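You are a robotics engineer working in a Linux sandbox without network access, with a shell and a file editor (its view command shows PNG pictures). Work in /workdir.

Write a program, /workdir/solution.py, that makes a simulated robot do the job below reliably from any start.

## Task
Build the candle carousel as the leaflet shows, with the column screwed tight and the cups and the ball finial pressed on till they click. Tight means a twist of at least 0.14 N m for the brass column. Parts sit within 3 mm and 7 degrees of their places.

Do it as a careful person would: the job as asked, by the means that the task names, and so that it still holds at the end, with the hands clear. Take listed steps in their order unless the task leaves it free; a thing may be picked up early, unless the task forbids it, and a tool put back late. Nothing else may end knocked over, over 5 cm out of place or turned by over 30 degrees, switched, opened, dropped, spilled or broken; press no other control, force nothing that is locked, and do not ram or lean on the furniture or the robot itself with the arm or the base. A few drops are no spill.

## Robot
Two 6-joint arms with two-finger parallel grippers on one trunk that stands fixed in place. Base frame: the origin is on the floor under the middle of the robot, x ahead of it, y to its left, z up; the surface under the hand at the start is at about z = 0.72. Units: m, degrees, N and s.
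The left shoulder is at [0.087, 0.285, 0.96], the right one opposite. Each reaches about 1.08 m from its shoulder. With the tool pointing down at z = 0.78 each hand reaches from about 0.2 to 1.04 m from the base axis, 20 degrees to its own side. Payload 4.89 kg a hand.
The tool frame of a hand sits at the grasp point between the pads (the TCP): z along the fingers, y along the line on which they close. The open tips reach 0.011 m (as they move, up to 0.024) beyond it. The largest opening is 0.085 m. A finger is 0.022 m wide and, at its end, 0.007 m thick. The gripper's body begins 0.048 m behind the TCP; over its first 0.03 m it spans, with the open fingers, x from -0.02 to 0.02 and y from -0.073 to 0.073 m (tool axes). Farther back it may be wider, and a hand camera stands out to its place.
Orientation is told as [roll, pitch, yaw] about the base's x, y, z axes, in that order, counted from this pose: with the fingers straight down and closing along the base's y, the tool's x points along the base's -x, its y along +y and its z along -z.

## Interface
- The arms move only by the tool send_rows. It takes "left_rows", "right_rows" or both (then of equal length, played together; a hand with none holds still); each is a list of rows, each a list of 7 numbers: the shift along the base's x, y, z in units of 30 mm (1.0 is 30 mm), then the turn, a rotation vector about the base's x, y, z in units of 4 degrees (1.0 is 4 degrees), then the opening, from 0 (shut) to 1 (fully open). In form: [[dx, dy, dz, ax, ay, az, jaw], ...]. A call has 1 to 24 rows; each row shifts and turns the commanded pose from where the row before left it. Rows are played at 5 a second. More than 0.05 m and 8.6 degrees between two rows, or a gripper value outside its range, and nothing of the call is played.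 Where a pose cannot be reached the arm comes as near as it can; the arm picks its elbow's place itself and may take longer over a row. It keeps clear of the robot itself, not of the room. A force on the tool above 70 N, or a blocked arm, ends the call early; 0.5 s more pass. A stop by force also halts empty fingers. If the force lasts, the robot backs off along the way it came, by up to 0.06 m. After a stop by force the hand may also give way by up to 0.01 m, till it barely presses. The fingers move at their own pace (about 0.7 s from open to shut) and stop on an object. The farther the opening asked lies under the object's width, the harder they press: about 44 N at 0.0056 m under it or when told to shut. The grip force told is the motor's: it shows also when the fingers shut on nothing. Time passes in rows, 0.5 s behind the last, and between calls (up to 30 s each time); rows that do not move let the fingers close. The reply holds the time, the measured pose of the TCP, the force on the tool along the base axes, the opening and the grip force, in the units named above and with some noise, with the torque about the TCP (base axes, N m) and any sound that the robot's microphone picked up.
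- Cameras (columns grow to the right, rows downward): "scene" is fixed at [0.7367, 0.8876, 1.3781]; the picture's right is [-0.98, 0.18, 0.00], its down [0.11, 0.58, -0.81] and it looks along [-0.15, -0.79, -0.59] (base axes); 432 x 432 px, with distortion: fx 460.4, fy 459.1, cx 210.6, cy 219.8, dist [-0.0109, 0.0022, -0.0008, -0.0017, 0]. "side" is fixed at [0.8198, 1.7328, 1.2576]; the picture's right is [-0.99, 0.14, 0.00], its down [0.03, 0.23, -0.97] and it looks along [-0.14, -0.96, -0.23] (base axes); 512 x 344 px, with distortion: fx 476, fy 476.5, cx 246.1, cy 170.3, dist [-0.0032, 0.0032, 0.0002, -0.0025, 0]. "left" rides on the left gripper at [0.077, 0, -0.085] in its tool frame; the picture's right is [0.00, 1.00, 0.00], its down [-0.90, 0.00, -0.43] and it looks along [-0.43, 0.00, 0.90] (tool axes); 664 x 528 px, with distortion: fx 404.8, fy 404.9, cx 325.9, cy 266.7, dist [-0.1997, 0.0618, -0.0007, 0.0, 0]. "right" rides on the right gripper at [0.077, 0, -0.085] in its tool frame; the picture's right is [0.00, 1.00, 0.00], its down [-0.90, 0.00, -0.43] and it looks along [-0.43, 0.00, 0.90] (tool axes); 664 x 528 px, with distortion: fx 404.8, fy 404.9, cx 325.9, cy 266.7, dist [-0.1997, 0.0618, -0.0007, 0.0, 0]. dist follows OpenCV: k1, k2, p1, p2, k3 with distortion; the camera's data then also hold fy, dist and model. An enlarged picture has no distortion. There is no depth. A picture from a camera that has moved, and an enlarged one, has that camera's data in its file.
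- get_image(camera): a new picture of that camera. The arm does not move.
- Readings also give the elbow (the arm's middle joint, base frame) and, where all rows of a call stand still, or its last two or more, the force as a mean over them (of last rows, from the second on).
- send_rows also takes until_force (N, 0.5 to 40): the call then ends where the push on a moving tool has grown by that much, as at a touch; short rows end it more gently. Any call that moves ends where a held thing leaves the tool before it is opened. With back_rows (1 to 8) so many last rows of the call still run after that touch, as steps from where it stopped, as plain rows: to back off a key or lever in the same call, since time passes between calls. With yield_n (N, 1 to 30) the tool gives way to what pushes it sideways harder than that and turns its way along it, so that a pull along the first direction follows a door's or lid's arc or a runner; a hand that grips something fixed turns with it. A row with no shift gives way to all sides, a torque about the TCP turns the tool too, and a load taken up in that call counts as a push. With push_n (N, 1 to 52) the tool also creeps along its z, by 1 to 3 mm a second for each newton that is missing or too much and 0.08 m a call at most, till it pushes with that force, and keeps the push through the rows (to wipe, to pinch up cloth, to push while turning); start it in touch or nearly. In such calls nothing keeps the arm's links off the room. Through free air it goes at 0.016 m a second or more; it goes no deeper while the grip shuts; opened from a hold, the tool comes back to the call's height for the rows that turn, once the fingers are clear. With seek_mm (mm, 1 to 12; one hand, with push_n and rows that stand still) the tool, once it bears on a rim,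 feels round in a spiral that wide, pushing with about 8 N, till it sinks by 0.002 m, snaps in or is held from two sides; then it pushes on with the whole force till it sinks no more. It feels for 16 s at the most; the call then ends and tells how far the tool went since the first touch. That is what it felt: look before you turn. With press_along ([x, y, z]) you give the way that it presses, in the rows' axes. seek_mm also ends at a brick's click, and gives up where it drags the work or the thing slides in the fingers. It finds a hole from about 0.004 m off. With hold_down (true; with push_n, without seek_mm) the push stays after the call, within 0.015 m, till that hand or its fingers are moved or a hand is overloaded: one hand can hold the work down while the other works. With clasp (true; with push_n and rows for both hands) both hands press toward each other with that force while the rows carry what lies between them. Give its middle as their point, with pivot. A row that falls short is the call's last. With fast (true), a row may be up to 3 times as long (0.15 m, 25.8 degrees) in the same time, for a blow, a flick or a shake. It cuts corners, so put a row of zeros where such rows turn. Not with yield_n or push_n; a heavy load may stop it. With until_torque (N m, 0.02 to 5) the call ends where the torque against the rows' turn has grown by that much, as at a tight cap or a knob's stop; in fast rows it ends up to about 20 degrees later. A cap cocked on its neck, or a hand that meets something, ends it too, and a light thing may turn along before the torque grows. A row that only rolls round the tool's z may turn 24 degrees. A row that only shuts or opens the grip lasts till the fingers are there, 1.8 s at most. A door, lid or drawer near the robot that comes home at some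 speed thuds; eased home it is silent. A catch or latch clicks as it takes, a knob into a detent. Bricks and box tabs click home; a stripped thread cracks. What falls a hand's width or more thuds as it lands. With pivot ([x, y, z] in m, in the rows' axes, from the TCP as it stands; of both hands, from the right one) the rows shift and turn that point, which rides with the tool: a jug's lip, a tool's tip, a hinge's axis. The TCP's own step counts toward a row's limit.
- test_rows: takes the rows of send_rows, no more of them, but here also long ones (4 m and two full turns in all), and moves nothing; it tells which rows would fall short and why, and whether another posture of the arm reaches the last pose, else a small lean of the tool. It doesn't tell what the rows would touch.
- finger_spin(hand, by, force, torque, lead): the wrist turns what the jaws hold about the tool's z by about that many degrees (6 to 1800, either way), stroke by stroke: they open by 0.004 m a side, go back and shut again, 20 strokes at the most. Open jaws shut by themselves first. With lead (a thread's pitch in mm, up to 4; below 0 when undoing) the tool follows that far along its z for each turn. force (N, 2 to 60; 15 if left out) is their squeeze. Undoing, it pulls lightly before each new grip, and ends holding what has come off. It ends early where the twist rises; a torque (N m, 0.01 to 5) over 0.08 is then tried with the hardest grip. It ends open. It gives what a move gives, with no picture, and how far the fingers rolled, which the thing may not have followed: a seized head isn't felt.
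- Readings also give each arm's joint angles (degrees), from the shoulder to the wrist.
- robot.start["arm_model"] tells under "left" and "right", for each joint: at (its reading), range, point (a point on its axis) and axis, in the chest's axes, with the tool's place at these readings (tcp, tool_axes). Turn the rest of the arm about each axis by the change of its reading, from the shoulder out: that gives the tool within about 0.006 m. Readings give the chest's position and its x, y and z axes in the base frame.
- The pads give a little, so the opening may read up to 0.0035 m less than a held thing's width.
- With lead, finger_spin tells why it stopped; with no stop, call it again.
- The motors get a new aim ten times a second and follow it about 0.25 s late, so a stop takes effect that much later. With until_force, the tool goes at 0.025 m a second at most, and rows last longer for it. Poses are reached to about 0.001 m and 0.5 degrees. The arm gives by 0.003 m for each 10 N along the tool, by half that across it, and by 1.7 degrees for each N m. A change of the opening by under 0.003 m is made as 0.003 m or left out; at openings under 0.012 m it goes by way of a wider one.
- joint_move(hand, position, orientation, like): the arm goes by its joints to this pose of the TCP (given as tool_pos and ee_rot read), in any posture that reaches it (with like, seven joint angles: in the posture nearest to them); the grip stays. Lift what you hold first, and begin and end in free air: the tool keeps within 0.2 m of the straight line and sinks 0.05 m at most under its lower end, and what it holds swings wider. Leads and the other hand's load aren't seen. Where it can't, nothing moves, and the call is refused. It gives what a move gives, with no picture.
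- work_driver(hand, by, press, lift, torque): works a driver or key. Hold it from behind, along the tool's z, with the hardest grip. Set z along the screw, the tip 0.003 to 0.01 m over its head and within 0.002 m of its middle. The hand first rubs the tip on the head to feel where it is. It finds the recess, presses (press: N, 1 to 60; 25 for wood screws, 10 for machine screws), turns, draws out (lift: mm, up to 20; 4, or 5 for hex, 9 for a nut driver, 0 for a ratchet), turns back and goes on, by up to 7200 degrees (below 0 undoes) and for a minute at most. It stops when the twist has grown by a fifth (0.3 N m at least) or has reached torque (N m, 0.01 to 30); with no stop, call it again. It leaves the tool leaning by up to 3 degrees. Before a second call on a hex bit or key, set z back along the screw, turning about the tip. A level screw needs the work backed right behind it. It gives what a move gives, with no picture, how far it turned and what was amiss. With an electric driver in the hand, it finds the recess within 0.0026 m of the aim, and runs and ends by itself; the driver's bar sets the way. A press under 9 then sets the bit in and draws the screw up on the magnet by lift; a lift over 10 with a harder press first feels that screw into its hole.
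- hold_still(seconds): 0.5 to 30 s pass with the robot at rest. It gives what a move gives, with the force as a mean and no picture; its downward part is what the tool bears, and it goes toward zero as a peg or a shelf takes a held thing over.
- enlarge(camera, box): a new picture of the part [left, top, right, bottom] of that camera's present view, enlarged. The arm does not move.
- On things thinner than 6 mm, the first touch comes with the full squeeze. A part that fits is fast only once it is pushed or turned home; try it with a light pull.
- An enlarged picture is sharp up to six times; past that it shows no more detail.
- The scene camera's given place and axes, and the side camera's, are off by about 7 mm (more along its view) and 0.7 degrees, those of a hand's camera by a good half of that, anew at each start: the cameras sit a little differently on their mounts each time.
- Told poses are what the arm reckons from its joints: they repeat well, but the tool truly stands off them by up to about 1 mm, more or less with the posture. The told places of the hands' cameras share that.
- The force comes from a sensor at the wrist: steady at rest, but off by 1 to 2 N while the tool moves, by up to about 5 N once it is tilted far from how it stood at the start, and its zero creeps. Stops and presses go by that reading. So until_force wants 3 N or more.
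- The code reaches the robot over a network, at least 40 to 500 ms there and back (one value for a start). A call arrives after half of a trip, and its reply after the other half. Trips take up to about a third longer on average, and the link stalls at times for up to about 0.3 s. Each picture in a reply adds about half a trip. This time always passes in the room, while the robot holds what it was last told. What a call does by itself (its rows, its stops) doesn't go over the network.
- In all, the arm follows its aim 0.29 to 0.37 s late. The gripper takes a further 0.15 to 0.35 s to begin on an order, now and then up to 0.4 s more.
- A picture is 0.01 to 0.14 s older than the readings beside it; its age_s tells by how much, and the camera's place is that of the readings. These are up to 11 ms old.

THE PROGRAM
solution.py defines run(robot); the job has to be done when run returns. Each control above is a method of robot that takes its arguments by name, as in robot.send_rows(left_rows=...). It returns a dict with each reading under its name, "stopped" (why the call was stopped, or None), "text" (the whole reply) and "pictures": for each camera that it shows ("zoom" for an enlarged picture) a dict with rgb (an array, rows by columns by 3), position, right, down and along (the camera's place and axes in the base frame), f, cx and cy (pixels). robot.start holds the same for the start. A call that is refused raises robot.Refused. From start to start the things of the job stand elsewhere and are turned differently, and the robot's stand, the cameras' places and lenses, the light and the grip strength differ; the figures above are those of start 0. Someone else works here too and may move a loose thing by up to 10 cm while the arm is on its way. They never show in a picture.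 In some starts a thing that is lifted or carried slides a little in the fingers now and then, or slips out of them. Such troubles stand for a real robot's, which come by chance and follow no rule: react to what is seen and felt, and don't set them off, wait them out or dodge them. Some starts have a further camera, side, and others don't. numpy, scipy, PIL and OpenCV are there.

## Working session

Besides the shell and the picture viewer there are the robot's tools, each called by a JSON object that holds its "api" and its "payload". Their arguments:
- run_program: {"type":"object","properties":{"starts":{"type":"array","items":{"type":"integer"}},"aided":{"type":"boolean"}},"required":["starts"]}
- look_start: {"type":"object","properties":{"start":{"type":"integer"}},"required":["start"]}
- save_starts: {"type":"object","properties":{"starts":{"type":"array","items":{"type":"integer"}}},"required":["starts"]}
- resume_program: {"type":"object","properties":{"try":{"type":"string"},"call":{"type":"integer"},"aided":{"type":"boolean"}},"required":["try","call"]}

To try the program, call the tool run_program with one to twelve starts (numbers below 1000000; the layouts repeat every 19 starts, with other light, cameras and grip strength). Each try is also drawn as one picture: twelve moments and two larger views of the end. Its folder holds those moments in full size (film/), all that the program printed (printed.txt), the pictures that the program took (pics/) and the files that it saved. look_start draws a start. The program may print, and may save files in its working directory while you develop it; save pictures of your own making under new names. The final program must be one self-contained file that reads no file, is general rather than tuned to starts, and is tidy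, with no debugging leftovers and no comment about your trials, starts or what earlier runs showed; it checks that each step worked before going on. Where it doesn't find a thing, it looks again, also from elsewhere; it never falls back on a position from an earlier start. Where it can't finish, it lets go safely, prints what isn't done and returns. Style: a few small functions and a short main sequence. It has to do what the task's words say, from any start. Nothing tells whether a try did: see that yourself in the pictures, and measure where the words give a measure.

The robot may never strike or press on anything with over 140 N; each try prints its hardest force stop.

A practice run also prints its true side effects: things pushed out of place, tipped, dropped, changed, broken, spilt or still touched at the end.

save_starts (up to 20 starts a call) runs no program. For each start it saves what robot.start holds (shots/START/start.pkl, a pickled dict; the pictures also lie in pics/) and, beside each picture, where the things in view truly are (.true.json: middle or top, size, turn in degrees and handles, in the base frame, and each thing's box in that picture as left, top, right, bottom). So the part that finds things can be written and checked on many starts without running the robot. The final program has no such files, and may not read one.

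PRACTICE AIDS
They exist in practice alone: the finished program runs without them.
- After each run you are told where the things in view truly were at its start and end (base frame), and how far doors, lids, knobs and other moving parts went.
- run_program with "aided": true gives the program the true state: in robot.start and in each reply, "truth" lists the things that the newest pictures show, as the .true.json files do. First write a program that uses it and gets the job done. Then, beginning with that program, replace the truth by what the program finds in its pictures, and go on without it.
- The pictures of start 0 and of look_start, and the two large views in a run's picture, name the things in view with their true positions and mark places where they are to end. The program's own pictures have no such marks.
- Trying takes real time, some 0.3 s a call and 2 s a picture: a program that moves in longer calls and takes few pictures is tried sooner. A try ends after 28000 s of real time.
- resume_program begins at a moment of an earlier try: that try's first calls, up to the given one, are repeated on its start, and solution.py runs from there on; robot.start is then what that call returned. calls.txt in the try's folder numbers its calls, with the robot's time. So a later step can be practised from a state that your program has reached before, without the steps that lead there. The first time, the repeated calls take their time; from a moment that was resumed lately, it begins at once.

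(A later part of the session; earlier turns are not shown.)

```bash
cd /workdir && cat src/e_bench*
```

```text
# ---------------------------------------------------------------- keeping track of the bench

STANCES = np.array([turn(Z, yaw) @ turn(Y, pitch) @ turn(X, roll) @ DOWN
                    for yaw, pitch, roll in grid(range(0, 360, 15), range(-45, 31, 15), (-20, 0, 20))])
GAZE = np.array([-0.27, 0, 0.963])
SWEEPS = ((0, 0, 15), (-0.08, 0, 30), (0.05, 50, 0), (0, -50, -10))
FIXTURES = (PARTS_TRAY, VANE_TRAY, LEAFLET)


class Bench:
    """The two hands, and what is known of the things before them."""

    def __init__(self, robot):
        self.link = Link(robot)
        self.hands = [Hand(self.link, side) for side in HANDS]
        self.active, self.base = self.hands[0], Thing(BASE, np.eye(4))
        self.things, self.lost, self.frame = [], [], np.eye(4)
        self.sweeps, self.sides = itertools.cycle(SWEEPS), itertools.cycle(((-70, 70), (-20, 130), (20, -130)))

    def all(self, *kinds):
        return [thing for thing in self.things if thing.kind in kinds]

    def loose(self, *kinds):
        return [thing for thing in self.all(*kinds) if not thing.host]

    def fitted(self, *kinds):
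        return [thing for thing in self.all(*kinds) if thing.host]

    def missing(self, kind):
        return KIT[kind] - len(self.all(kind))

    def open_seats(self, kind):
        """The (host, seat) pairs that still wait for a part of this kind."""
        host_kind, seats = SEATS[kind][:2]
        return [(host, seat) for host in ([self.base] if host_kind is BASE else self.fitted(host_kind)) for seat in seats
                if not any(part.host is host and norm((part.seat - seat)[:2, 3]) < 4 * MM for part in self.all(kind))]

    def under_fan(self, point):
        """Tells whether a hand that reaches for this point would come close to the fitted vanes."""
        return norm((point - self.base.spot)[:2]) < 0.21

    def forget(self, thing):
        self.things.remove(thing)
        self.lost.append(thing)
        for guest in [part for part in self.things if part.host is thing]:
            self.forget(guest)

    def add(self, thing, views):
        self.things.append(thing)
        for view in views:
            view.screens.append(thing)

    # -------- moving about and looking

    def other(self, hand):
        return self.hands[hand is self.hands[0]]

    def obstacles(self, hand, without=None, other_joints=PARKED):
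        clouds = [thing.cloud for thing in self.things if thing not in (hand.held, without)]
        points = np.vstack([BEAM, self.other(hand).arm.cloud(other_joints), *clouds])
        return points[points[:, 2] > TABLE + 1 * MM]

    def park(self, hand):
        if np.abs(hand.joints - PARKED).max() > 3:
            hand.travel(hand.hops(PARKED), self.obstacles(hand, other_joints=self.other(hand).joints))

    def go(self, hand, tool):
        """Brings a hand to a pose, with the other out of its way."""
        self.park(self.other(hand))
        self.active = hand
        goal, points = hand.arm.solve(tool), self.obstacles(hand)
        try:
            hand.travel([*(hand.low_roads(goal, points, self.frame) if hand.held else ()), *hand.hops(goal)], points)
        except Trouble:
            if not hand.held or hand.grips(hand.span):
                hand.arm.failed.append(goal)
            raise

    def snap(self, points, margin):
        return self.active.snap(points, margin, self.things)

    def look(self, point, distance, radius, yaw, pitch=15, hands=None):
        """A picture of a point from so far away, with the tool as nearly at this yaw and pitch as it can be."""
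        wanted, options = (turn(Z, yaw) @ turn(Y, pitch) @ DOWN)[:3, :3], []
        for hand in hands or ([self.active] if self.active.held else self.hands):
            tools = pose(point) @ STANCES @ pose(-distance * GAZE - hand.mount[:3, 3])
            joints, axes = hand.arm.solve(tools), tools[:, :3, :3]
            costs = (angle(axes @ GAZE, wanted @ GAZE) + 0.2 * angle(axes[..., 1], wanted[:, 1])
                     + hand.arm.strain(joints) + 40 * norm(point - hand.arm.shoulder) + 5 * (hand is not self.active))
            points = self.obstacles(hand)
            free = (k for k in np.argsort(costs)
                    if np.isfinite(costs[k]) and hand.room(joints[k], points, 85, hand.held) > 25)
            options += [(costs[k], hand, tools[k]) for k in itertools.islice(free, 1)]
        if not options:
            raise Trouble("no hand can look at a place")
        _, hand, tool = min(options, key=lambda option: option[0])
        hand.opening = 0 if hand.held else 85
        self.go(hand, tool)
        return self.snap([point], radius / MM)

    def sweep(self):
        """Pictures all along the bench, each time from another side."""
        ahead, yaw, pitch = next(self.sweeps)
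        places = [moved(self.frame, (ahead, y, 0)) for y in (-0.35, -0.18, 0, 0.18, 0.35)]
        if norm(places[0] - self.active.pose[:3, 3]) > norm(places[-1] - self.active.pose[:3, 3]):
            places.reverse()
        return [self.look(place, 0.37, 0.22, heading(self.frame[:3, 0]) + yaw, pitch) for place in places]

    # -------- finding things

    def ground(self, points):
        """The height of what a loose thing would lie on at these points; nan off the work area."""
        heights = np.where((np.abs(moved(inv(self.frame), points)[:, :2]) < (0.25, 0.6)).all(1), TABLE, np.nan)
        for thing in self.all(*FIXTURES, BASE):
            local, shape = moved(inv(thing.place), points)[:, :2], thing.kind.shape
            inside = ((local > shape.points.min(0)[:2]) & (local < shape.points.max(0)[:2])).all(1)
            if thing.kind is BASE:
                inside = norm(local, axis=1) < 80 * MM
            heights[inside] = TABLE + {BASE: 20, LEAFLET: np.nan}.get(thing.kind, 8) * MM
        return heights

    def confirm(self, thing, views, *sigmas, axes=np.eye(3)):
        """Corrects a thing's pose by the pictures; tells whether it is there."""
        score, place = locate(thing, views, *sigmas, axes=axes)
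        if score > SURE:
            thing.place = place
        return score > SURE

    def track(self, host, view):
        """Corrects where the carousel stands, and how its hub is turned, by a picture of one of its parts."""
        spin = {BASE: 3, HUB: 5}.get(host.kind, 0.02)
        score, place = locate(host, [view], *[(2 * k, 2 * k, 0.02, 0.02, 0.02, spin * k) for k in (1, 4)])
        if score < (FAINT if host is self.base else 0.3):
            raise Trouble(f"the {host.kind.name} is no longer where it was")
        self.base.place = pose((place - host.place)[:3, 3]) @ self.base.place
        host.place = place
        if host is self.base:
            self.find_turn(view)

    def find_turn(self, view):
        """Finds how the round base is turned, by its free pegs and the cups that are fast on it.
        Of the four turns in which it looks the same, it gets that nearest to its last one."""
        marks = [Thing(PEG, seat, base) for base, seat in self.open_seats(CUP)]
        marks += [cup for cup in self.fitted(CUP) if cup.fast]
        places, merits = [self.base.place @ turn(Z, degrees) for degrees in range(-44, 45, 2)], []
        for self.base.place in places:
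            merits.append(sum(Probe(view, mark, mark.place, 1.5 * MM).support for mark in marks))
        self.base.place = places[np.argmax(merits)]
        self.base.place = locate(self.base, [view], (2, 2, 0.02, 0.02, 0.02, 2))[1]

    def overlaps(self, thing):
        tree = cKDTree(thing.cloud)
        return any(np.isfinite(tree.query(other.cloud, distance_upper_bound=3 * MM)[0]).mean() > 0.15
                   for other in self.all(*KIT))

    def examine(self, kind, point, radius, views):
        """Looks closely, from two sides, for a part that may lie in any way near a point."""
        def ground(points):
            return np.where(norm((points - point)[:, :2], axis=1) < radius, self.ground(points), np.nan)

        point = np.r_[point[:2], TABLE + 20 * MM]
        close = [self.look(point, 0.3, radius + kind.shape.radius, heading(self.frame[:3, 0]) + yaw, -5)
                 for yaw in next(self.sides)]
        found = [(FOUND, None)]
        for rests in kind.rests, kind.props:
            if max(score for score, _ in found) < CERTAIN:
                found += [(score, thing) for score, thing in search(kind, rests, close, ground, self.all(*KIT), 12)
                          if not self.overlaps(thing)]
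        _, thing = max(found, key=lambda find: find[0])
        if thing:
            self.add(thing, views)

    def find_racked(self, views):
        for tray in self.all(*RACKS):
            kind, homes = RACKS[tray.kind]
            for thing in (Thing(kind, tray.place @ home) for home in homes if self.missing(kind)):
                fits = [locate(thing, [view], (2, 2, 0.1, 0.3, 0.3, 1)) for view in views_of(thing.spot, views)]
                score, thing.place = max(fits, key=lambda found: found[0], default=(0, thing.place))
                if score > FOUND and not self.overlaps(thing):
                    self.add(thing, views)

    def find_loose(self, kind, views):
        """Searches for the missing parts of a kind. Doubtful finds, and the places where one was lost,
        get a closer look."""
        leads, found = [(0.35, part.spot, 0.08) for part in self.lost if part.kind is kind], []
        plain = 1 if leads else 0.45
        for rank, rest in enumerate(kind.rests):
            if sum(score > 0.45 for score, _ in found) < self.missing(kind):
                more = search(kind, [rest], views, self.ground, self.all(*KIT), 5 + 3 * self.missing(kind))
                found = distinct(found + [(score - 0.05 * rank, thing) for score, thing in more])
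        for score, thing in found[:self.missing(kind) + 2]:
            if score > plain and self.missing(kind) and not self.overlaps(thing):
                self.add(thing, views)
            elif score > FAINT and not self.overlaps(thing):
                leads.append((score, thing.spot, 0.025))
        for _, point, radius in sorted(leads, key=lambda lead: -lead[0]):
            if self.missing(kind):
                with suppress(Trouble):
                    self.examine(kind, point, radius, views)
        self.lost = [part for part in self.lost if self.missing(part.kind)]

    def find_base(self, views):
        """Finds the base; of the four turns in which it looks the same, it gets that nearest to its last one."""
        for view in views:
            del view.screens[1:]
        kind = BASE_WITH_CUPS if len(self.fitted(CUP)) > 1 else BASE
        found = [find for view in views
                 for find in search(kind, kind.rests, [view], lambda points: TABLE + 0 * self.ground(points), [], 3)]
        score, base = max(found, key=lambda find: find[0], default=(0, None))
        if score < FAINT:
            raise Trouble("the base is not in sight")
        place = base.place
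        quarters = round(heading((inv(place) @ self.base.place)[:3, 0]) / 90)
        self.base.place = pose([*place[:2, 3], TABLE]) @ turn(Z, heading(place[:3, 0]) + 90 * quarters)

    def find_fixtures(self, views):
        for view in views:
            del view.screens[1:]
        yaws = heading(self.frame[:3, 0]) + np.arange(-20, 21, 2)
        trays, frame = find_trays(views, yaws)
        score, place = match_plan(LEAFLET, views, yaws, lambda points: (
            np.abs(moved(inv(frame), points)[:, :2] - (0.2, 0)) < (0.15, 0.5)).all(1))
        self.frame, fixtures = frame, trays + [Thing(LEAFLET, place)] * int(score > 0.4)
        for thing in fixtures:
            thing.place = fit(thing, thing.place, views, spring((10, 10, 0.02, 0.01, 0.01, 3)), (8, 5, 3, 2, 1))
            self.things = [other for other in self.things if other.kind is not thing.kind] + [thing]

    def calibrate(self, hand):
        """Finds out how the hand's camera sits on its mount, and where the base is."""
        centre = moved(self.base.place, (0, 0, 0.02))
        away = heading(centre - hand.arm.shoulder)
        hand.mount_error = np.eye(4)
        views = [self.look(centre, 0.27, 0.11, away + yaw, pitch, [hand])
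                 for yaw, pitch in ((-60, -15), (0, 15), (60, -15))]
        self.find_base(views[1:2])
        hand.mount_error = calibrate(self.base, views)
        if min(agreement(self.base, self.base.place, [view]) for view in views) < 0.3:
            raise Trouble(f"the {hand.side} camera's views of the base disagree")

    def take_stock(self, views):
        """Finds the fixtures and the loose parts in pictures of the whole bench."""
        self.find_fixtures(views)
        for view in views:
            view.screens[1:] = self.things
        for part in self.loose(*KIT):
            if all(locate(part, [view], (2, 2, 0.1, 0.3, 0.3, 2))[0] < FAINT for view in views_of(part.spot, views)):
                self.forget(part)
        for view in views:
            view.screens[1:] = self.things
        self.find_racked(views)
        for kind in KIT:
            self.find_loose(kind, views)

    def get_bearings(self):
        """Finds the base, calibrates the cameras on it, and takes stock."""
        for hand in self.hands:
            self.park(hand)
            hand.mount_error = np.eye(4)
        scene = self.link.call("get_image", camera="scene")["pictures"]["scene"]
        overview = [View(scene, camera_of(scene)), *(hand.snap([hand.pose[:3, 3]], 500, []) for hand in self.hands)]
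        self.frame = find_trays(overview, range(0, 360, 10))[1]
        self.things = [Thing(LEAFLET, self.frame @ shift(110, y)) for y in (-400, 0, 400)]
        views = self.sweep()
        self.find_fixtures(views)
        self.find_base(views)
        self.things.append(self.base)
        for hand in (self.active, self.other(self.active)):
            self.calibrate(hand)
        for view in views:
            view.camera = view.camera @ view.hand.mount_error
        self.take_stock(views)

    # -------- checking the carousel

    def check_seat(self, part, views):
        """Tells whether a part is seen in its seat (True), is not in it (False), or can't be made out (None).
        A part that is seen askew or standing high becomes a loose one."""
        fits = [locate(part, [view], (1, 1, 0.3, 1, 1, 1), (2, 2, 5, 5, 5, 2)) for view in views]
        if any(score > SURE and norm((place - part.place)[:3, 3]) < 3.5 * MM and angle(place[:3, 2], Z) < 6.5
               for score, place in fits):
            return True
        score, place = max(fits, key=lambda found: found[0])
        if score > 0.45:
            part.host, part.doubt, part.place = None, 2, place
            return False
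        hidden = max(len(view.edges(part, part.place)[0]) for view in views) < 60
        return None if score > FAINT or hidden else False

    def inspect(self):
        """Looks the carousel over from two sides, and notes which parts really sit in it."""
        centre = moved(self.base.place, (0, 0, 0.09))
        views = [self.look(centre, 0.33, 0.13, heading(self.frame[:3, 0]) + yaw, -20) for yaw in (-70, 70)]
        for view, host in itertools.product(views, [self.base, *self.fitted(HUB)]):
            with suppress(Trouble):
                self.track(host, view)
        for kind in KIT:
            if sum(part.fast for part in self.fitted(kind)) == KIT[kind]:
                continue
            for part in self.fitted(kind):
                if self.check_seat(part, views) is False and part.host:
                    self.forget(part)
            for host, seat in self.open_seats(kind):
                part = Thing(kind, seat @ shift(z=SEATS[kind][3]), host)
                if self.missing(kind) and (self.check_seat(part, views) or not part.host):
                    self.add(part, views)

    def survey(self):
        """Finds everything anew."""
        views = self.sweep()
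        self.find_base(views)
        self.inspect()
        self.take_stock(views)


def distinct(found):
    """The best of each group of finds that lie at one spot, the best first."""
    kept = []
    for score, thing in sorted(found, key=lambda find: -find[0]):
        if all(norm(thing.spot - other.spot) > 15 * MM for _, other in kept):
            kept.append((score, thing))
    return kept
```

```bash
cd /workdir && cat src/d_arm*
```

```text
# ---------------------------------------------------------------- the arms

DOWN = pose(axes=np.diag([-1.0, 1, -1]))
SHOULDER, UPPER_ARM, FOREARM, WRIST_ASIDE, WRIST, TOOL = (0.06, 0.42, 0), 0.425, 0.3921, 0.134, 0.1, 0.242
LOWEST, HIGHEST = np.array([[-165, -90, 10, -60, 15, -170], [165, 105, 152, 265, 165, 170]])
RAISE = np.array([0, -1, 0, -1, 0, 0])
HOP_LEVELS = TABLE + np.array([0.14, 0.19, 0.24, 0.3, 0.37, 0.45, 0.55])
PARKED = np.array([5, -14, 52, 38, 90, 0])
AROUND = unit(np.vstack([np.eye(3), -np.eye(3), grid(*[(-1, 1)] * 3)]))
BEAM = Shape([block((-60, 193), (-560, 560), (725, 808))]).surface(20 * MM)


def fingertip(opening):
    """How far the fingers reach beyond the TCP at this opening (both in mm)."""
    return np.sqrt(57 ** 2 - (opening / 2 - 6) ** 2) - 32.7


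@cache
def gripper_boxes(opening):
    """The gripper as boxes in the tool frame: the ranges of x, y, z and a rounding about z, in mm."""
    half, tip = opening / 2, fingertip(opening)
    boxes = [(-22, 22, -half - 36, half + 36, -100, -47, 0), (-22, 22, -66, 66, -100, -55, 0),
             (0, 0, 0, 0, -305, -97, 41), (-58, -30, -22, 22, -123, -79, 0), (62, 103, -19, 19, -118, -78, 0),
             (30, 70, -12, 12, -125, -92, 0)]
    for x, inner, outer, far, near in ((11, 0, 7, 37.5, 0), (11, 5, 13, 45, 6), (19, 4, 32, 75, 41)):
        boxes += [(-x, x, half + inner, half + outer, tip - far, tip - near, 0),
                  (-x, x, -half - outer, -half - inner, tip - far, tip - near, 0)]
    return np.array(boxes)


@cache
def gripper_kind(opening):
    """The fingers and their base, a little oversize, as they hide things from the hand's camera."""
    boxes = np.delete(gripper_boxes(opening), [1, 2, 3, 4, 5], 0)[:, :6] + (-0.8, 0.8) * 3
    return Kind("gripper", Shape([block(*box.reshape(3, 2)) for box in boxes]))


def box_around(shape):
    return np.append(np.column_stack([shape.points.min(0), shape.points.max(0)]).ravel() / MM, 0)[None]


def gaps(boxes, points):
    """The distance of each point from the nearest of the boxes, all in mm."""
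    outside = np.maximum(np.maximum(boxes[:, 0:6:2] - points[:, None], points[:, None] - boxes[:, 1:6:2]), 0)
    return np.hypot(np.maximum(np.hypot(outside[..., 0], outside[..., 1]) - boxes[:, 6], 0), outside[..., 2]).min(1)


def room_around(frame, boxes, points):
    """The distance (mm, 30 at most) from boxes in a frame to the table and to the nearest point."""
    low, high, up = boxes[:, 0:6:2], boxes[:, 1:6:2], frame[2, :3]
    lowest = np.minimum(low * up, high * up).sum(1) - boxes[:, 6] * norm(up[:2])
    local = (points - frame[:3, 3]) @ frame[:3, :3] / MM
    local = local[((local > low.min(0) - 30) & (local < high.max(0) + 30)).all(1)]
    return min(gaps(boxes, local).min(initial=30), (frame[2, 3] - TABLE) / MM + lowest.min())


@cache
def gripper_skin(opening):
    """Points just outside the gripper, in the tool frame."""
    points = grid(range(-64, 112, 8), range(-96, 97, 8), range(-200, 33, 8))
    return points[np.abs(gaps(gripper_boxes(opening), points) - 4.5) < 4] * MM


def skyline(points):
    """A function that tells how high the points reach at and close round any places."""
    heights = np.full((600, 600), TABLE + 20 * MM, np.float32)

    def cells(places):
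        return tuple(np.moveaxis((places[..., :2] / (4 * MM) + (100, 300)).astype(int).clip(0, 599), -1, 0))

    np.maximum.at(heights, cells(points), points[:, 2])
    heights = cv2.dilate(heights, cv2.getStructuringElement(cv2.MORPH_ELLIPSE, (5, 5)))
    return lambda places: heights[cells(places)]


class Arm:
    """The geometry of one arm. Joints are the six angles that move, in degrees."""

    def __init__(self, side, chest):
        self.sign, self.failed = 1 if side == "right" else -1, []
        self.shoulder = chest + np.multiply(SHOULDER, (1, -self.sign, 1))

    def frames(self, joints):
        """The tool's pose, and the points where the links meet, from the shoulder to the TCP."""
        pan, lift, elbow, nod, lean, roll = np.radians(joints) * (self.sign, 1, 1, 1, 1, self.sign)
        out, aside = np.array([np.cos(pan), np.sin(pan), 0]), self.sign * np.array([-np.sin(pan), np.cos(pan), 0])
        upper, fore, up, link = (out * np.sin(a) + Z * np.cos(a) for a in (
            lift, lift + elbow, lift + elbow - nod, lift + elbow - nod + np.pi / 2))
        z = aside * np.cos(lean) - up * np.sin(lean)
        x = np.cross(link, z) * np.sin(roll) - link * np.cos(roll)
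        points = np.cumsum([self.shoulder, UPPER_ARM * upper, FOREARM * fore, WRIST_ASIDE * aside, WRIST * link,
                            TOOL * z], axis=0)
        return pose(points[-1], np.column_stack([x, np.cross(z, x), z])), points

    def solve(self, tools):
        """The joints for each of the tool's poses; nan where it is out of reach."""
        x, y, z, place = np.moveaxis(np.asarray(tools)[..., :3, :], -1, 0)
        wrist = place - TOOL * z - self.shoulder
        with np.errstate(invalid="ignore"):
            pan = np.arctan2(wrist[..., 1], wrist[..., 0]) - self.sign * np.arcsin(
                WRIST_ASIDE / norm(wrist[..., :2], axis=-1))
            out = np.stack([np.cos(pan), np.sin(pan), 0 * pan], -1)
            lean = np.arccos(self.sign * (z * np.cross(Z, out)).sum(-1))
            tip = np.arctan2(-(z * out).sum(-1), -z[..., 2])
            link = out * np.cos(tip)[..., None] - Z * np.sin(tip)[..., None]
            far, high = ((wrist - WRIST * link) * out).sum(-1), (wrist - WRIST * link)[..., 2]
            elbow = np.arccos((far ** 2 + high ** 2 - UPPER_ARM ** 2 - FOREARM ** 2) / (2 * UPPER_ARM * FOREARM))
        lift = np.arctan2(far, high) - np.arctan2(FOREARM * np.sin(elbow), UPPER_ARM + FOREARM * np.cos(elbow))
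        roll = self.sign * np.arctan2((link * y).sum(-1), -(link * x).sum(-1))
        joints = np.degrees(np.stack([self.sign * pan, lift, elbow, lift + elbow - tip, lean, roll], -1))
        return np.where(((joints > LOWEST) & (joints < HIGHEST)).all(-1, keepdims=True), joints, np.nan)

    def cloud(self, joints):
        """Points round the whole arm, with its foot; the upper arm lies aside from the shoulder and the elbow."""
        tool, (shoulder, elbow, *wrist, tcp) = self.frames(joints)
        aside = 1.15 * (wrist[1] - wrist[0])
        chain = np.array([shoulder - 0.16 * Z, shoulder, shoulder + aside, elbow + aside, elbow, *wrist,
                          (wrist[2] + tcp) / 2])
        spine = np.vstack(np.linspace(chain[:-1], chain[1:], 12))
        corners = np.vstack([grid(*box[:6].reshape(3, 2)) for box in gripper_boxes(40)])
        return np.vstack([*(spine[:, None] + 0.085 * AROUND), moved(tool, corners * MM)])

    def room(self, joints, points):
        """The distance (mm) from the forearm and the wrist to the nearest point."""
        links = self.frames(joints)[1][1:5]
        points = points[points[:, 2] > links[:, 2].min() - 0.1]
        spine = np.vstack(np.linspace(links[:-1], links[1:], 12))
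        return cKDTree(spine).query(points, distance_upper_bound=0.1)[0].min(initial=0.1) / MM - 62

    def strain(self, joints):
        """A cost for postures near the ends of the arm's reach, or near one that it has failed to get to."""
        elbow, lean, roll = joints[..., 2], joints[..., 4], joints[..., 5]
        excess = np.stack([32 - elbow, elbow - 135, np.abs(lean - 90) - 50, np.abs(roll) - 155])
        likeness = sum(np.exp(-(np.abs(joints - failed)[..., :5].max(-1) / 20) ** 2) for failed in self.failed)
        return np.nan_to_num(excess.clip(0).sum(0) + 40 * likeness, nan=np.inf)


def eased(poses, stride):
    """Splits a path into calls of rows, a stride long at most, that start and end gently."""
    steps = np.array([step_between(a, b) for a, b in zip(poses, poses[1:])])
    effort = np.r_[0, np.cumsum(np.maximum(norm(steps[:, :3], axis=1) / stride, norm(steps[:, 3:], axis=1) / 0.14))]
    calls = int(effort[-1] / 21) + 1
    count = min(int(effort[-1] / calls) + 3, 24)
    pace = np.minimum(1, 0.4 * np.minimum(np.arange(count) + 1, count - np.arange(count)))
    for call in range(calls):
        at = np.interp((call + np.cumsum(pace) / pace.sum()) / calls * effort[-1], effort, np.arange(len(poses)))
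        index = np.minimum(at.astype(int), len(steps) - 1)
        yield [stepped(poses[k], steps[k] * share) for k, share in zip(index, at - index)]


class Link:
    """The robot, with the readings of its latest replies and a count of the snaps it has heard."""

    def __init__(self, robot):
        self.robot, self.readings, self.snaps = robot, dict(robot.start), 0

    def call(self, control, **arguments):
        try:
            reply = getattr(self.robot, control)(**arguments)
        except self.robot.Refused as refusal:
            raise Trouble(f"{control} was refused: {refusal}") from None
        self.readings.update(reply)
        self.snaps += "snap" in str(reply.get("heard"))
        return reply


class Hand:
    """An arm with its gripper and camera. The grip is the held part's pose in the tool frame, the span its width."""

    def __init__(self, link, side):
        self.link, self.side = link, side
        self.arm = Arm(side, np.array(link.readings["chest position"]))
        picture = link.readings["pictures"][side]
        self.lens, self.picture_size = lens_of(picture), np.array(picture["rgb"].shape[1::-1])
        self.mount, self.mount_error = inv(self.pose) @ camera_of(picture), np.eye(4)
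        self.opening, self.tare = 85, np.zeros(3)
        self.held, self.grip, self.span = None, None, 0

    def reading(self, name):
        return np.array(self.link.readings[f"{self.side}_{name}"])

    @property
    def pose(self):
        axes = Rotation.from_euler("xyz", self.reading("ee_rot"), degrees=True).as_matrix()
        return pose(self.reading("tool_pos"), axes) @ DOWN

    @property
    def joints(self):
        return np.delete(self.reading("joint angles"), 2)

    @property
    def width(self):
        return float(self.reading("width")) / MM

    @property
    def twist(self):
        return self.reading("ft_torque")[2]

    def grips(self, width):
        """Tells whether the fingers stand as they would on a part of this width."""
        return abs(self.width - width) < min(3, 0.55 * width)

    def command(self, rows, **options):
        reply = self.link.call("send_rows", **{f"{self.side}_rows": [[*row, self.opening / 85] for row in rows]},
                               **options)
        if self.held:
            self.held.place = self.pose @ self.grip
        return reply["stopped"]

    def send(self, poses, **options):
        """Goes through these poses, a row each; returns why it was stopped, if it was."""
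        steps = [step_between(a, b) for a, b in zip([self.pose, *poses], poses)]
        return self.command([[*step[:3] / 0.03, *np.degrees(step[3:]) / 4] for step in steps], **options)

    def set_jaws(self, opening):
        self.opening = opening
        self.send([self.pose])

    def follow(self, path):
        for poses in eased([self.pose, *path], 0.02 if self.held else 0.045):
            stopped = self.send(poses)
            miss = step_between(self.pose, poses[-1])
            if stopped or norm(miss[:3]) > 5 * MM or norm(miss[3:]) > 0.04:
                raise Trouble(f"the {self.side} arm was stopped on its way: {stopped or 'it fell short'}")

    def move(self, tool):
        self.follow([tool])

    def rise(self, millimetres):
        self.move(shift(z=millimetres) @ self.pose)

    def feel(self, tool, force=6, stride=4):
        """Goes straight to a pose, so many mm a row, but stops at a touch; tells whether there was one."""
        step = step_between(self.pose, tool)
        count = min(int(max(norm(step[:3]) / (stride * MM), norm(step[3:]) / 0.05)) + 1, 24)
        self.tare = self.reading("force")
        return self.send([stepped(self.pose, step * (k + 1) / count) for k in range(count)], until_force=force)

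    def press(self, force):
        """Pushes straight down; the arm first gives way to what pushes it aside."""
        eased_off = shift(*0.15 * (self.reading("force") - self.tare)[:2]) @ self.pose
        self.send([eased_off] * 5, push_n=force, press_along=[0, 0, -1])

    def relax(self):
        """Takes back the push that the arm keeps up after a press."""
        for _ in range(4):
            push = self.reading("force")[2] - self.tare[2]
            if push > 2.5:
                self.send([shift(z=0.33 * push) @ self.pose])

    def roll(self, degrees, stride=21, **options):
        """Rolls the upright hand about its axis, clockwise as seen from above, a stride a row at most."""
        count = int(abs(degrees) / stride) + 1
        return self.command([[0, 0, 0, 0, 0, -degrees / count / 4]] * count, **options)

    def room(self, joints, points, opening, loaded=False):
        """The distance (mm) from the arm, the gripper and its load to the nearest obstacle."""
        tool = self.arm.frames(joints)[0]
        gaps = [self.arm.room(joints, points), room_around(tool, gripper_boxes(round(opening)), points)]
        if loaded:
            gaps.append(room_around(tool @ self.grip, box_around(self.held.kind.shape), points))
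        return min(gaps)

    def hops(self, goal):
        """Paths of the joints to a goal: the direct one, and ever higher ones."""
        ends = np.array([self.joints, goal])
        places = np.array([self.arm.frames(joints)[0][:3, 3] for joints in ends])
        levers = norm((places - self.arm.shoulder)[:, :2], axis=1)
        yield np.linspace(*ends, 30)
        for level in HOP_LEVELS[HOP_LEVELS > places[:, 2].min()]:
            tops = ends + np.degrees((level - places[:, 2]).clip(0) / levers)[:, None] * RAISE
            path = np.vstack([np.linspace(ends[0], tops[0], 7)[:-1], np.linspace(*tops, 22),
                              np.linspace(tops[1], ends[1], 7)[1:]])
            path[1:-1] = (path[:-2] + path[1:-1] + path[2:]) / 3
            yield path

    def low_roads(self, goal, points, bench_frame):
        """Paths of the joints that go round what is tall, and keep the load low and away from the table's edge."""
        corners, share = self.held.kind.shape.points, np.linspace(0, 1, 41)
        load = moved(self.grip, grid(*np.linspace(corners.min(0), corners.max(0), 8).T))
        body, heights, roads = np.vstack([gripper_skin(round(self.width)), load]), skyline(points), []
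        for timing in (1, 0.4, 2.5):
            tools = np.array([self.arm.frames(self.joints + (goal - self.joints) * part)[0] for part in share ** timing])
            start, end = tools[[0, -1]]
            for bow in grid(*[np.arange(-2, 3) * 0.07] * 2, [0]):
                tools[:, :3, 3] = np.linspace(start, end, 41)[:, :3, 3] + np.outer(4 * share * (1 - share), bow)
                spots = body @ tools[:, :3, :3].transpose(0, 2, 1) + tools[:, None, :3, 3]
                needed = tools[:, 2, 3] + (heights(spots) - spots[..., 2]).max(1) + 12 * MM
                needed[[0, -1]] = np.maximum(needed[[0, -1]], (start[2, 3], end[2, 3]))
                tools[:, 2, 3] = (needed - 0.015 * (np.abs(np.arange(41)[:, None] - np.arange(41)) - 1).clip(0)).max(1)
                road = np.array([*np.linspace(start, tools[0], 4), *tools[1:-1], *np.linspace(tools[-1], end, 4)])
                way = moved(inv(bench_frame), (road @ self.grip)[:, :3, 3])
                risk = 0.03 + way[1:, 2] + 3 * (np.abs(way[1:, 0]) - 0.09).clip(0)
                roads.append((risk @ norm(np.diff(way, axis=0), axis=1), road))
        paths = (self.arm.solve(road) for _, road in sorted(roads, key=lambda road: road[0]))
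        return [path for path in paths if np.abs(np.diff(path, axis=0)).max() < 45][:5]

    def travel(self, paths, points):
        """Goes by the first of these paths of the joints that keeps well clear of the points."""
        opening, wish = (self.width, 9) if self.held else (max(self.width, self.opening), 22)
        best = np.inf, None
        for rank, path in enumerate(paths):
            if 3 * rank >= best[0] or not ((path > LOWEST - 5) & (path < HIGHEST + 5)).all():
                continue
            room = np.array([self.room(joints, points, opening, self.held) for joints in path])
            cost = 3 * rank + (np.maximum(wish - room, 0) ** 2).sum() / 10
            if cost < best[0] and room[2:].min() > min(3, room[0] - 1, room[-1] - 1):
                best = cost, path
        if best[1] is None:
            raise Trouble(f"the {self.side} arm has no free way")
        self.follow([self.arm.frames(joints)[0] for joints in best[1][1:]])

    def snap(self, points, margin, screens):
        """An enlarged picture of these points and so many mm around them, from where the hand is."""
        local = moved(inv(self.pose @ self.mount @ self.mount_error), points)
        local = (local[:, None] + margin * MM * np.array([X, -X, Y, -Y])).reshape(-1, 3)
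        local[:, 2] = np.maximum(local[:, 2], 0.8 * norm(local[:, :2], axis=1))
        pixels = cv2.projectPoints(local, np.zeros(3), np.zeros(3), *self.lens)[0][:, 0].clip(0, self.picture_size)
        share = np.clip((np.ptp(pixels, axis=0) / self.picture_size).max(), 1 / 6, 1)
        size = share * self.picture_size
        corner = np.clip((pixels.min(0) + pixels.max(0) - size) / 2, 0, self.picture_size - size)
        box = [int(edge) for edge in (*corner, *(corner + size))]
        picture = self.link.call("enlarge", camera=self.side, box=box)["pictures"]["zoom"]
        fingers = Thing(gripper_kind(round(self.width)), self.pose)
        view = View(picture, camera_of(picture) @ self.mount_error, [fingers, *screens])
        view.hand = self
        return view
```

```bash
cd /workdir && cat src/a_geometry* src/b_parts*
```

```text
"""Builds the candle carousel: column, cups, candles, hub, vanes and finial, in the leaflet's order.

Every part is found by fitting its known shape to the edges in the hand cameras' pictures. Grips and
ways are planned against a model of the arms and the bench. Units are metres, degrees and newtons.
"""
import itertools
from collections import namedtuple
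from contextlib import suppress
from functools import cache, cached_property, partial

import cv2
import numpy as np
from numpy.linalg import inv, norm
from scipy.linalg import block_diag
from scipy.spatial import ConvexHull, cKDTree
from scipy.spatial.transform import Rotation

MM = 0.001
X, Y, Z = np.eye(3)
HANDS = ("left", "right")
TABLE = 0.72


class Trouble(Exception):
    """A step did not work out."""


# ---------------------------------------------------------------- poses (4 x 4 matrices)

def pose(place=(0, 0, 0), axes=np.eye(3)):
    out = np.eye(4)
    out[:3, :3], out[:3, 3] = axes, place
    return out


def turn(axis, degrees):
    return pose(axes=cv2.Rodrigues(np.radians(degrees) * np.asarray(axis, float))[0])


def shift(x=0, y=0, z=0):
    """The pose of a shift given in millimetres."""
    return pose(np.array([x, y, z]) * MM)


def moved(frame, points):
    return np.asarray(points) @ frame[:3, :3].T + frame[:3, 3]


def unit(vector):
    return vector / np.maximum(norm(vector, axis=-1, keepdims=True), 1e-12)


def angle(a, b):
    return np.degrees(np.arccos(np.clip(unit(a) @ unit(b), -1, 1)))


def heading(vector):
    return np.degrees(np.arctan2(vector[1], vector[0]))


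def step_between(a, b):
    """The shift and the rotation vector (radians) that lead from pose a to pose b."""
    return np.r_[b[:3, 3] - a[:3, 3], Rotation.from_matrix(b[:3, :3] @ a[:3, :3].T).as_rotvec()]


def stepped(frame, step):
    return pose(frame[:3, 3] + step[:3], cv2.Rodrigues(np.asarray(step[3:], float))[0] @ frame[:3, :3])


def grid(*axes):
    return np.stack(np.meshgrid(*axes, indexing="ij"), -1).reshape(-1, len(axes))


# ---------------------------------------------------------------- shapes

def turned(profile, sides=36, at=(0, 0, 0)):
    """The mesh of a solid of revolution; the profile lists (radius, height) in mm from below."""
    around = np.arange(sides) * 2 * np.pi / sides
    points = [(r * np.cos(a), r * np.sin(a), z) for r, z in profile for a in around]
    faces = []
    for ring, k in itertools.product(range(len(profile) - 1), range(sides)):
        a, b = ring * sides + k, ring * sides + (k + 1) % sides
        faces += [(a, b, b + sides)] * int(profile[ring][0] > 0)
        faces += [(a, b + sides, a + sides)] * int(profile[ring + 1][0] > 0)
    return (np.array(points) + at) * MM, np.array(faces)


def convex(corners):
    """The mesh of the convex solid with these corners (mm)."""
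    points = np.array(corners, float) * MM
    hull = ConvexHull(points)
    a, b, c = points[hull.simplices].transpose(1, 0, 2)
    outward = (np.cross(b - a, c - a) * hull.equations[:, :3]).sum(1) > 0
    return points, np.where(outward[:, None], hull.simplices, hull.simplices[:, ::-1])


def block(x, y, z):
    return convex(grid(x, y, z))


def loop(corners):
    """The lines that join these corners all round."""
    return list(zip(corners, np.roll(corners, -1, axis=0)))


class Shape:
    """A mesh that tells which of its edges a camera sees. Marks are further lines on its faces."""

    def __init__(self, meshes, marks=()):
        firsts = np.cumsum([0] + [len(points) for points, _ in meshes])
        self.points = np.vstack([points for points, _ in meshes])
        self.faces = np.vstack([faces + first for (_, faces), first in zip(meshes, firsts)])
        a, b, c = self.points[self.faces].transpose(1, 0, 2)
        self.normals = unit(np.cross(b - a, c - a) / MM ** 2)
        self.levels = (self.normals * a).sum(1)
        owner = {(f[k], f[(k + 1) % 3]): n for n, f in enumerate(self.faces.tolist()) for k in range(3)}
        edges = np.array([(*e, n, owner[e[::-1]]) for e, n in owner.items() if e[0] < e[1] and e[::-1] in owner])
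        bend = (self.normals[edges[:, 2]] * self.normals[edges[:, 3]]).sum(1)
        edges, bend = edges[bend < 0.9999], bend[bend < 0.9999]
        self.ends, self.sides, self.sharp = self.points[edges[:, :2]], edges[:, 2:], bend < 0.87
        self.marks = np.reshape(marks, (-1, 2, 3)) * MM
        self.middle = (self.points.min(0) + self.points.max(0)) / 2
        self.radius = norm(self.points - self.middle, axis=1).max()

    def surface(self, spacing):
        """Points all over the shape, about so far apart, by preference on its edges."""
        count = int(2 * self.radius / spacing) + 2
        shares = grid(*[np.linspace(0, 1, count)] * 2)
        shares = np.column_stack([shares, 1 - shares.sum(1)])[shares.sum(1) <= 1]
        on_edges = np.linspace(self.ends[self.sharp, 0], self.ends[self.sharp, 1], 2 * count)
        points = np.vstack([self.points, *on_edges, *(shares @ self.points[self.faces])])
        return points[np.unique(np.round(points / spacing) @ (1, 1e3, 1e6), return_index=True)[1]]

    def hides(self, eye, points):
        """Which of the points lie behind the shape, seen from the eye."""
        front = self.normals @ eye > self.levels
        a, b, c = (self.points[self.faces[front]] - eye).transpose(1, 0, 2)
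        rays = points - eye
        hit = (points @ self.normals[front].T < self.levels[front] - 0.02 * MM)
        for first, second in ((a, b), (b, c), (c, a)):
            hit &= rays @ np.cross(first, second).T <= 0
        return hit.any(1)

    def edges(self, eye, spacing):
        """Points on the edges that show from the eye, and the edges' directions."""
        facing = (self.normals @ eye > self.levels)[self.sides]
        ends = np.vstack([self.ends[(facing[:, 0] != facing[:, 1]) | (self.sharp & facing[:, 0])], self.marks])
        along = ends[:, 1] - ends[:, 0]
        seen_length = norm(np.cross(along, unit(ends[:, 0] - eye)), axis=1)
        reach = np.cumsum(seen_length)
        at = np.arange(spacing / 2, reach[-1], spacing)
        index = np.searchsorted(reach, at)
        points = ends[index, 1] - along[index] * ((reach[index] - at) / seen_length[index])[:, None]
        free = ~self.hides(eye, points)
        return points[free], unit(along[index][free])


# ---------------------------------------------------------------- the things on the bench

class Kind:
    """A sort of thing: its shape and colour, the poses in which it rests, and after how many degrees
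    about its axis it looks the same (0 if it is round). The spot is a point that shows its colour."""

    def __init__(self, name, shape, colour=None, repeat=0, rests=((0, 0),), spot=None):
        self.name, self.shape, self.colour, self.repeat = name, shape, colour, repeat
        self.spot = shape.middle if spot is None else np.array(spot) * MM
        self.height = shape.points[:, 2].max() / MM
        self.rests = [self.resting(turn(Y, pitch) @ turn(X, roll)) for pitch, roll in rests]

    def resting(self, attitude):
        """The pose in which it touches the ground in this attitude, with its spot over the origin."""
        return pose([*-moved(attitude, self.spot)[:2], -moved(attitude, self.shape.points)[:, 2].min()]) @ attitude

    @property
    def props(self):
        """Poses in which it may lie on or against something."""
        return [shift(z=height) @ self.resting(turn(Y, tip) @ pose(axes=rest[:3, :3]))
                for rest in self.rests for height, tip in ((0, -20), (0, 20), (12, 0), (12, -20), (12, 20), (24, 0))]

    @cached_property
    def cloud(self):
        return self.shape.surface(np.clip(self.shape.radius / 25, 3 * MM, 12 * MM))


class Thing:
    """A thing and where it is. Once it sits on a host, it moves with that.
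    The doubt tells by how many mm its height may be off."""

    def __init__(self, kind, seat, host=None):
        self.kind, self.seat, self.host = kind, seat, host
        self.doubt, self.fast, self.presses = 0.3, False, 0

    @property
    def place(self):
        return self.host.place @ self.seat if self.host else self.seat

    @place.setter
    def place(self, place):
        self.seat = inv(self.host.place) @ place if self.host else place

    @property
    def spot(self):
        return moved(self.place, self.kind.spot)

    @property
    def cloud(self):
        return moved(self.place, self.kind.cloud)

    @property
    def corners(self):
        return moved(self.place, self.kind.shape.points)


def vane_shape():
    pitch = turn(X, 30)

    def rib(x, half_width):
        return list(moved(pitch, grid([x], [-half_width, half_width], [-0.93, 0.93])) + (0, 0, 6.67))

    blade = rib(42, 12) + rib(80, 23.1) + rib(88.2, 21) + rib(93.2, 14.8) + rib(95.1, 5.5)
    return Shape([block((0, 12), (-1, 1), (-12.6, 0)), block((0, 36), (-1, 1), (0, 12.7)),
                  convex(list(grid([36], (-1, 1), (0, 12.7))) + rib(42, 12)), convex(blade)],
                 [grid([0], (-0.7, 0.7), [z]) for z in (-12.6, 12.7)] * 10)


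def hub_shape():
    slot = [(9.3, -2.08, 18), (21.6, -2.08, 18), (21.6, 2.08, 18), (9.3, 2.08, 18)]
    marks = [line for k in range(6) for line in loop(moved(turn(Z, 60 * k), slot))]
    return Shape([turned([(2.75, 18), (2.75, 0), (23.8, 0), (25, 1.2), (25, 16.8), (23.8, 18), (2.75, 18)], 48)],
                 marks)


def base_shape(on_pegs):
    return Shape([turned([(0, 0), (78, 0), (81.6, 4.4), (82, 5.4), (82, 14.4), (81.6, 15.4), (78, 20), (0, 20)], 72),
                  turned([(0, 20), (3, 20), (3, 33), (2, 34), (0, 34)], 16),
                  *(turned(on_pegs, 16, (*peg, 20)) for peg in PEGS)])


def finial_shape():
    ball = [(11 * np.cos(a), 24 + 11 * np.sin(a)) for a in np.radians(np.arange(-47, 90, 12))]
    return Shape([turned([(0, 10), (2.5, 10), (2.5, 0), (7.5, 0), *ball, (0, 35)])])


PEGS = grid((-40, 40), (-40, 40))
PEG_PROFILE = [(0, 0), (2.9, 0), (2.9, 7.9), (1.8, 9), (0, 9)]
PEG = Kind("peg", Shape([turned(PEG_PROFILE, 16)]))
BASE = Kind("base", base_shape(PEG_PROFILE), "brown", 90)
BASE_WITH_CUPS = Kind("base", base_shape([(0, 13), (17, 13), (17, 14.5), (9.2, 14.5), (9.2, 30), (0, 30)]), "brown", 90,
                      spot=(0, 0, 20))
COLUMN = Kind("column", Shape([turned([
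    (0, 0), (13, 0), (13, 16.2), (5, 23.8), (5, 126.5), (9, 131.8), (9, 135), (2.5, 135), (2.5, 165), (0.9, 168),
    (0, 168)])]), "brass", rests=((0, 0), (91.7, 0)), spot=(0, 0, 18))
CUP = Kind("cup", Shape([turned([
    (0, 0), (11, 0), (11, 13), (17, 13), (17, 14.5), (9.2, 14.5), (9.2, 30), (7.7, 30), (6.3, 28.7), (6.3, 15),
    (0, 15)])]), "brass", rests=((0, 0), (65, 0), (116.5, 0), (180, 0)))
CANDLE = Kind("candle", Shape([turned([(0, 0), (6, 0), (6, 62), (1.5, 72), (1.1, 72), (1.1, 78), (0, 78)], 24)]),
              "red", rests=((90, 0), (0, 0)))
HUB = Kind("hub", hub_shape(), "wood", 60, rests=((0, 0), (180, 0), (90, 0)), spot=(0, 0, 18))
VANE = Kind("vane", vane_shape(), "wood", 360, rests=((10.9, -32.5), (-3, 150)), spot=(68, 0, 6.7))
FINIAL = Kind("finial", finial_shape(), "red", rests=((81.7, 0), (0, 0)), spot=(0, 0, 24))
KIT = {COLUMN: 1, CUP: 4, CANDLE: 4, HUB: 1, VANE: 6, FINIAL: 1}

VANE_TRAY = Kind("vane tray", Shape([
    block((-115, 115), (-96, 96), (0, 8)), block((-111, -91), (-93, 93), (8, 32)), block((3, 23), (-93, 93), (8, 32))]),
    "green")
PARTS_TRAY = Kind("parts tray", Shape([
    block((-108, 108), (-118, 118), (0, 8)), block((76, 102), (-112, 112), (8, 30)),
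    block((-66, -62), (-88, -84), (8, 22))]), "green")
LEAFLET = Kind("leaflet", Shape([convex([(x, y, z) for x, z in ((0, 1), (155, 270), (155, 0)) for y in (-211, 211)])]),
               "pale")
RACKS = {VANE_TRAY: (VANE, [shift(x, y, 32) @ turn(Y, 2.8) for x, y in grid((-107, 7), (-62, 0, 62))]),
         PARTS_TRAY: (CANDLE, [shift(89, y, 12) for y in (-84, -28, 28, 84)])}

# Seen from above: rectangles (mm) that have a thing's colour (1) or lack it (below 0), later ones on top.
PLANS = {VANE_TRAY: [(-1, (-145, 145), (-126, 126)), (1, (-115, 115), (-96, 96)),
                     (-2, (-111, -91), (-93, 93)), (-2, (3, 23), (-93, 93))],
         PARTS_TRAY: [(-1, (-138, 138), (-148, 148)), (1, (-108, 108), (-118, 118)), (-1, (80, 102), (-112, 112))],
         LEAFLET: [(-1, (-25, 30), (-245, 245)), (1, (0, 30), (-211, 211))]}

# Where a part goes: on which host, at which poses of it, how deep (mm), and how high it stands till it is made fast.
SEATS = {COLUMN: (BASE, [shift(z=20)], 14, 5),
         CUP: (BASE, [shift(x, y, 20) for x, y in PEGS], 9, 1.3),
         CANDLE: (CUP, [shift(z=15)], 15, 0),
         HUB: (COLUMN, [shift(z=135)], 33, 0),
         VANE: (HUB, [turn(Z, 60 * k) @ shift(9.45, 0, 18) for k in range(6)], 12.6, 0),
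         FINIAL: (HUB, [shift(z=20)], 13, 1.6)}

# Where a part is gripped (mm): a frame in it with the pads along y, its width there, and how far below that
# the pads may reach. The spare handles serve only to move a part that lies badly.
HANDLES = {COLUMN: [(shift(z=133.4), 18, 21.4), (shift(z=100), 10, 25)],
           CUP: [(shift(z=28), 18.4, 12)],
           CANDLE: [(shift(z=56), 12, 20)],
           HUB: [(shift(z=13), 50, 11)],
           VANE: [(shift(17, 0, 11), 2, 9)],
           FINIAL: [(shift(z=24), 22, 16)]}
SPARE_HANDLES = {COLUMN: [(shift(z=55), 10, 40)],
                 CUP: [(shift(z=2), 22, 40), (shift(z=15) @ turn(X, 90), 30, 40)],
                 CANDLE: [(shift(z=25), 12, 40), (shift(z=39) @ turn(X, 90), 78, 40)],
                 HUB: [(shift(z=9), 50, 40)],
                 VANE: [(shift(57, 0, 6.7) @ turn(X, 30), 33, 40), (shift(65, 0, 6.7) @ turn(X, 30), 37.5, 40),
                        (shift(8, 0, 0), 2, 40)],
                 FINIAL: [(shift(z=17.5) @ turn(X, 90), 35, 40)]}
```

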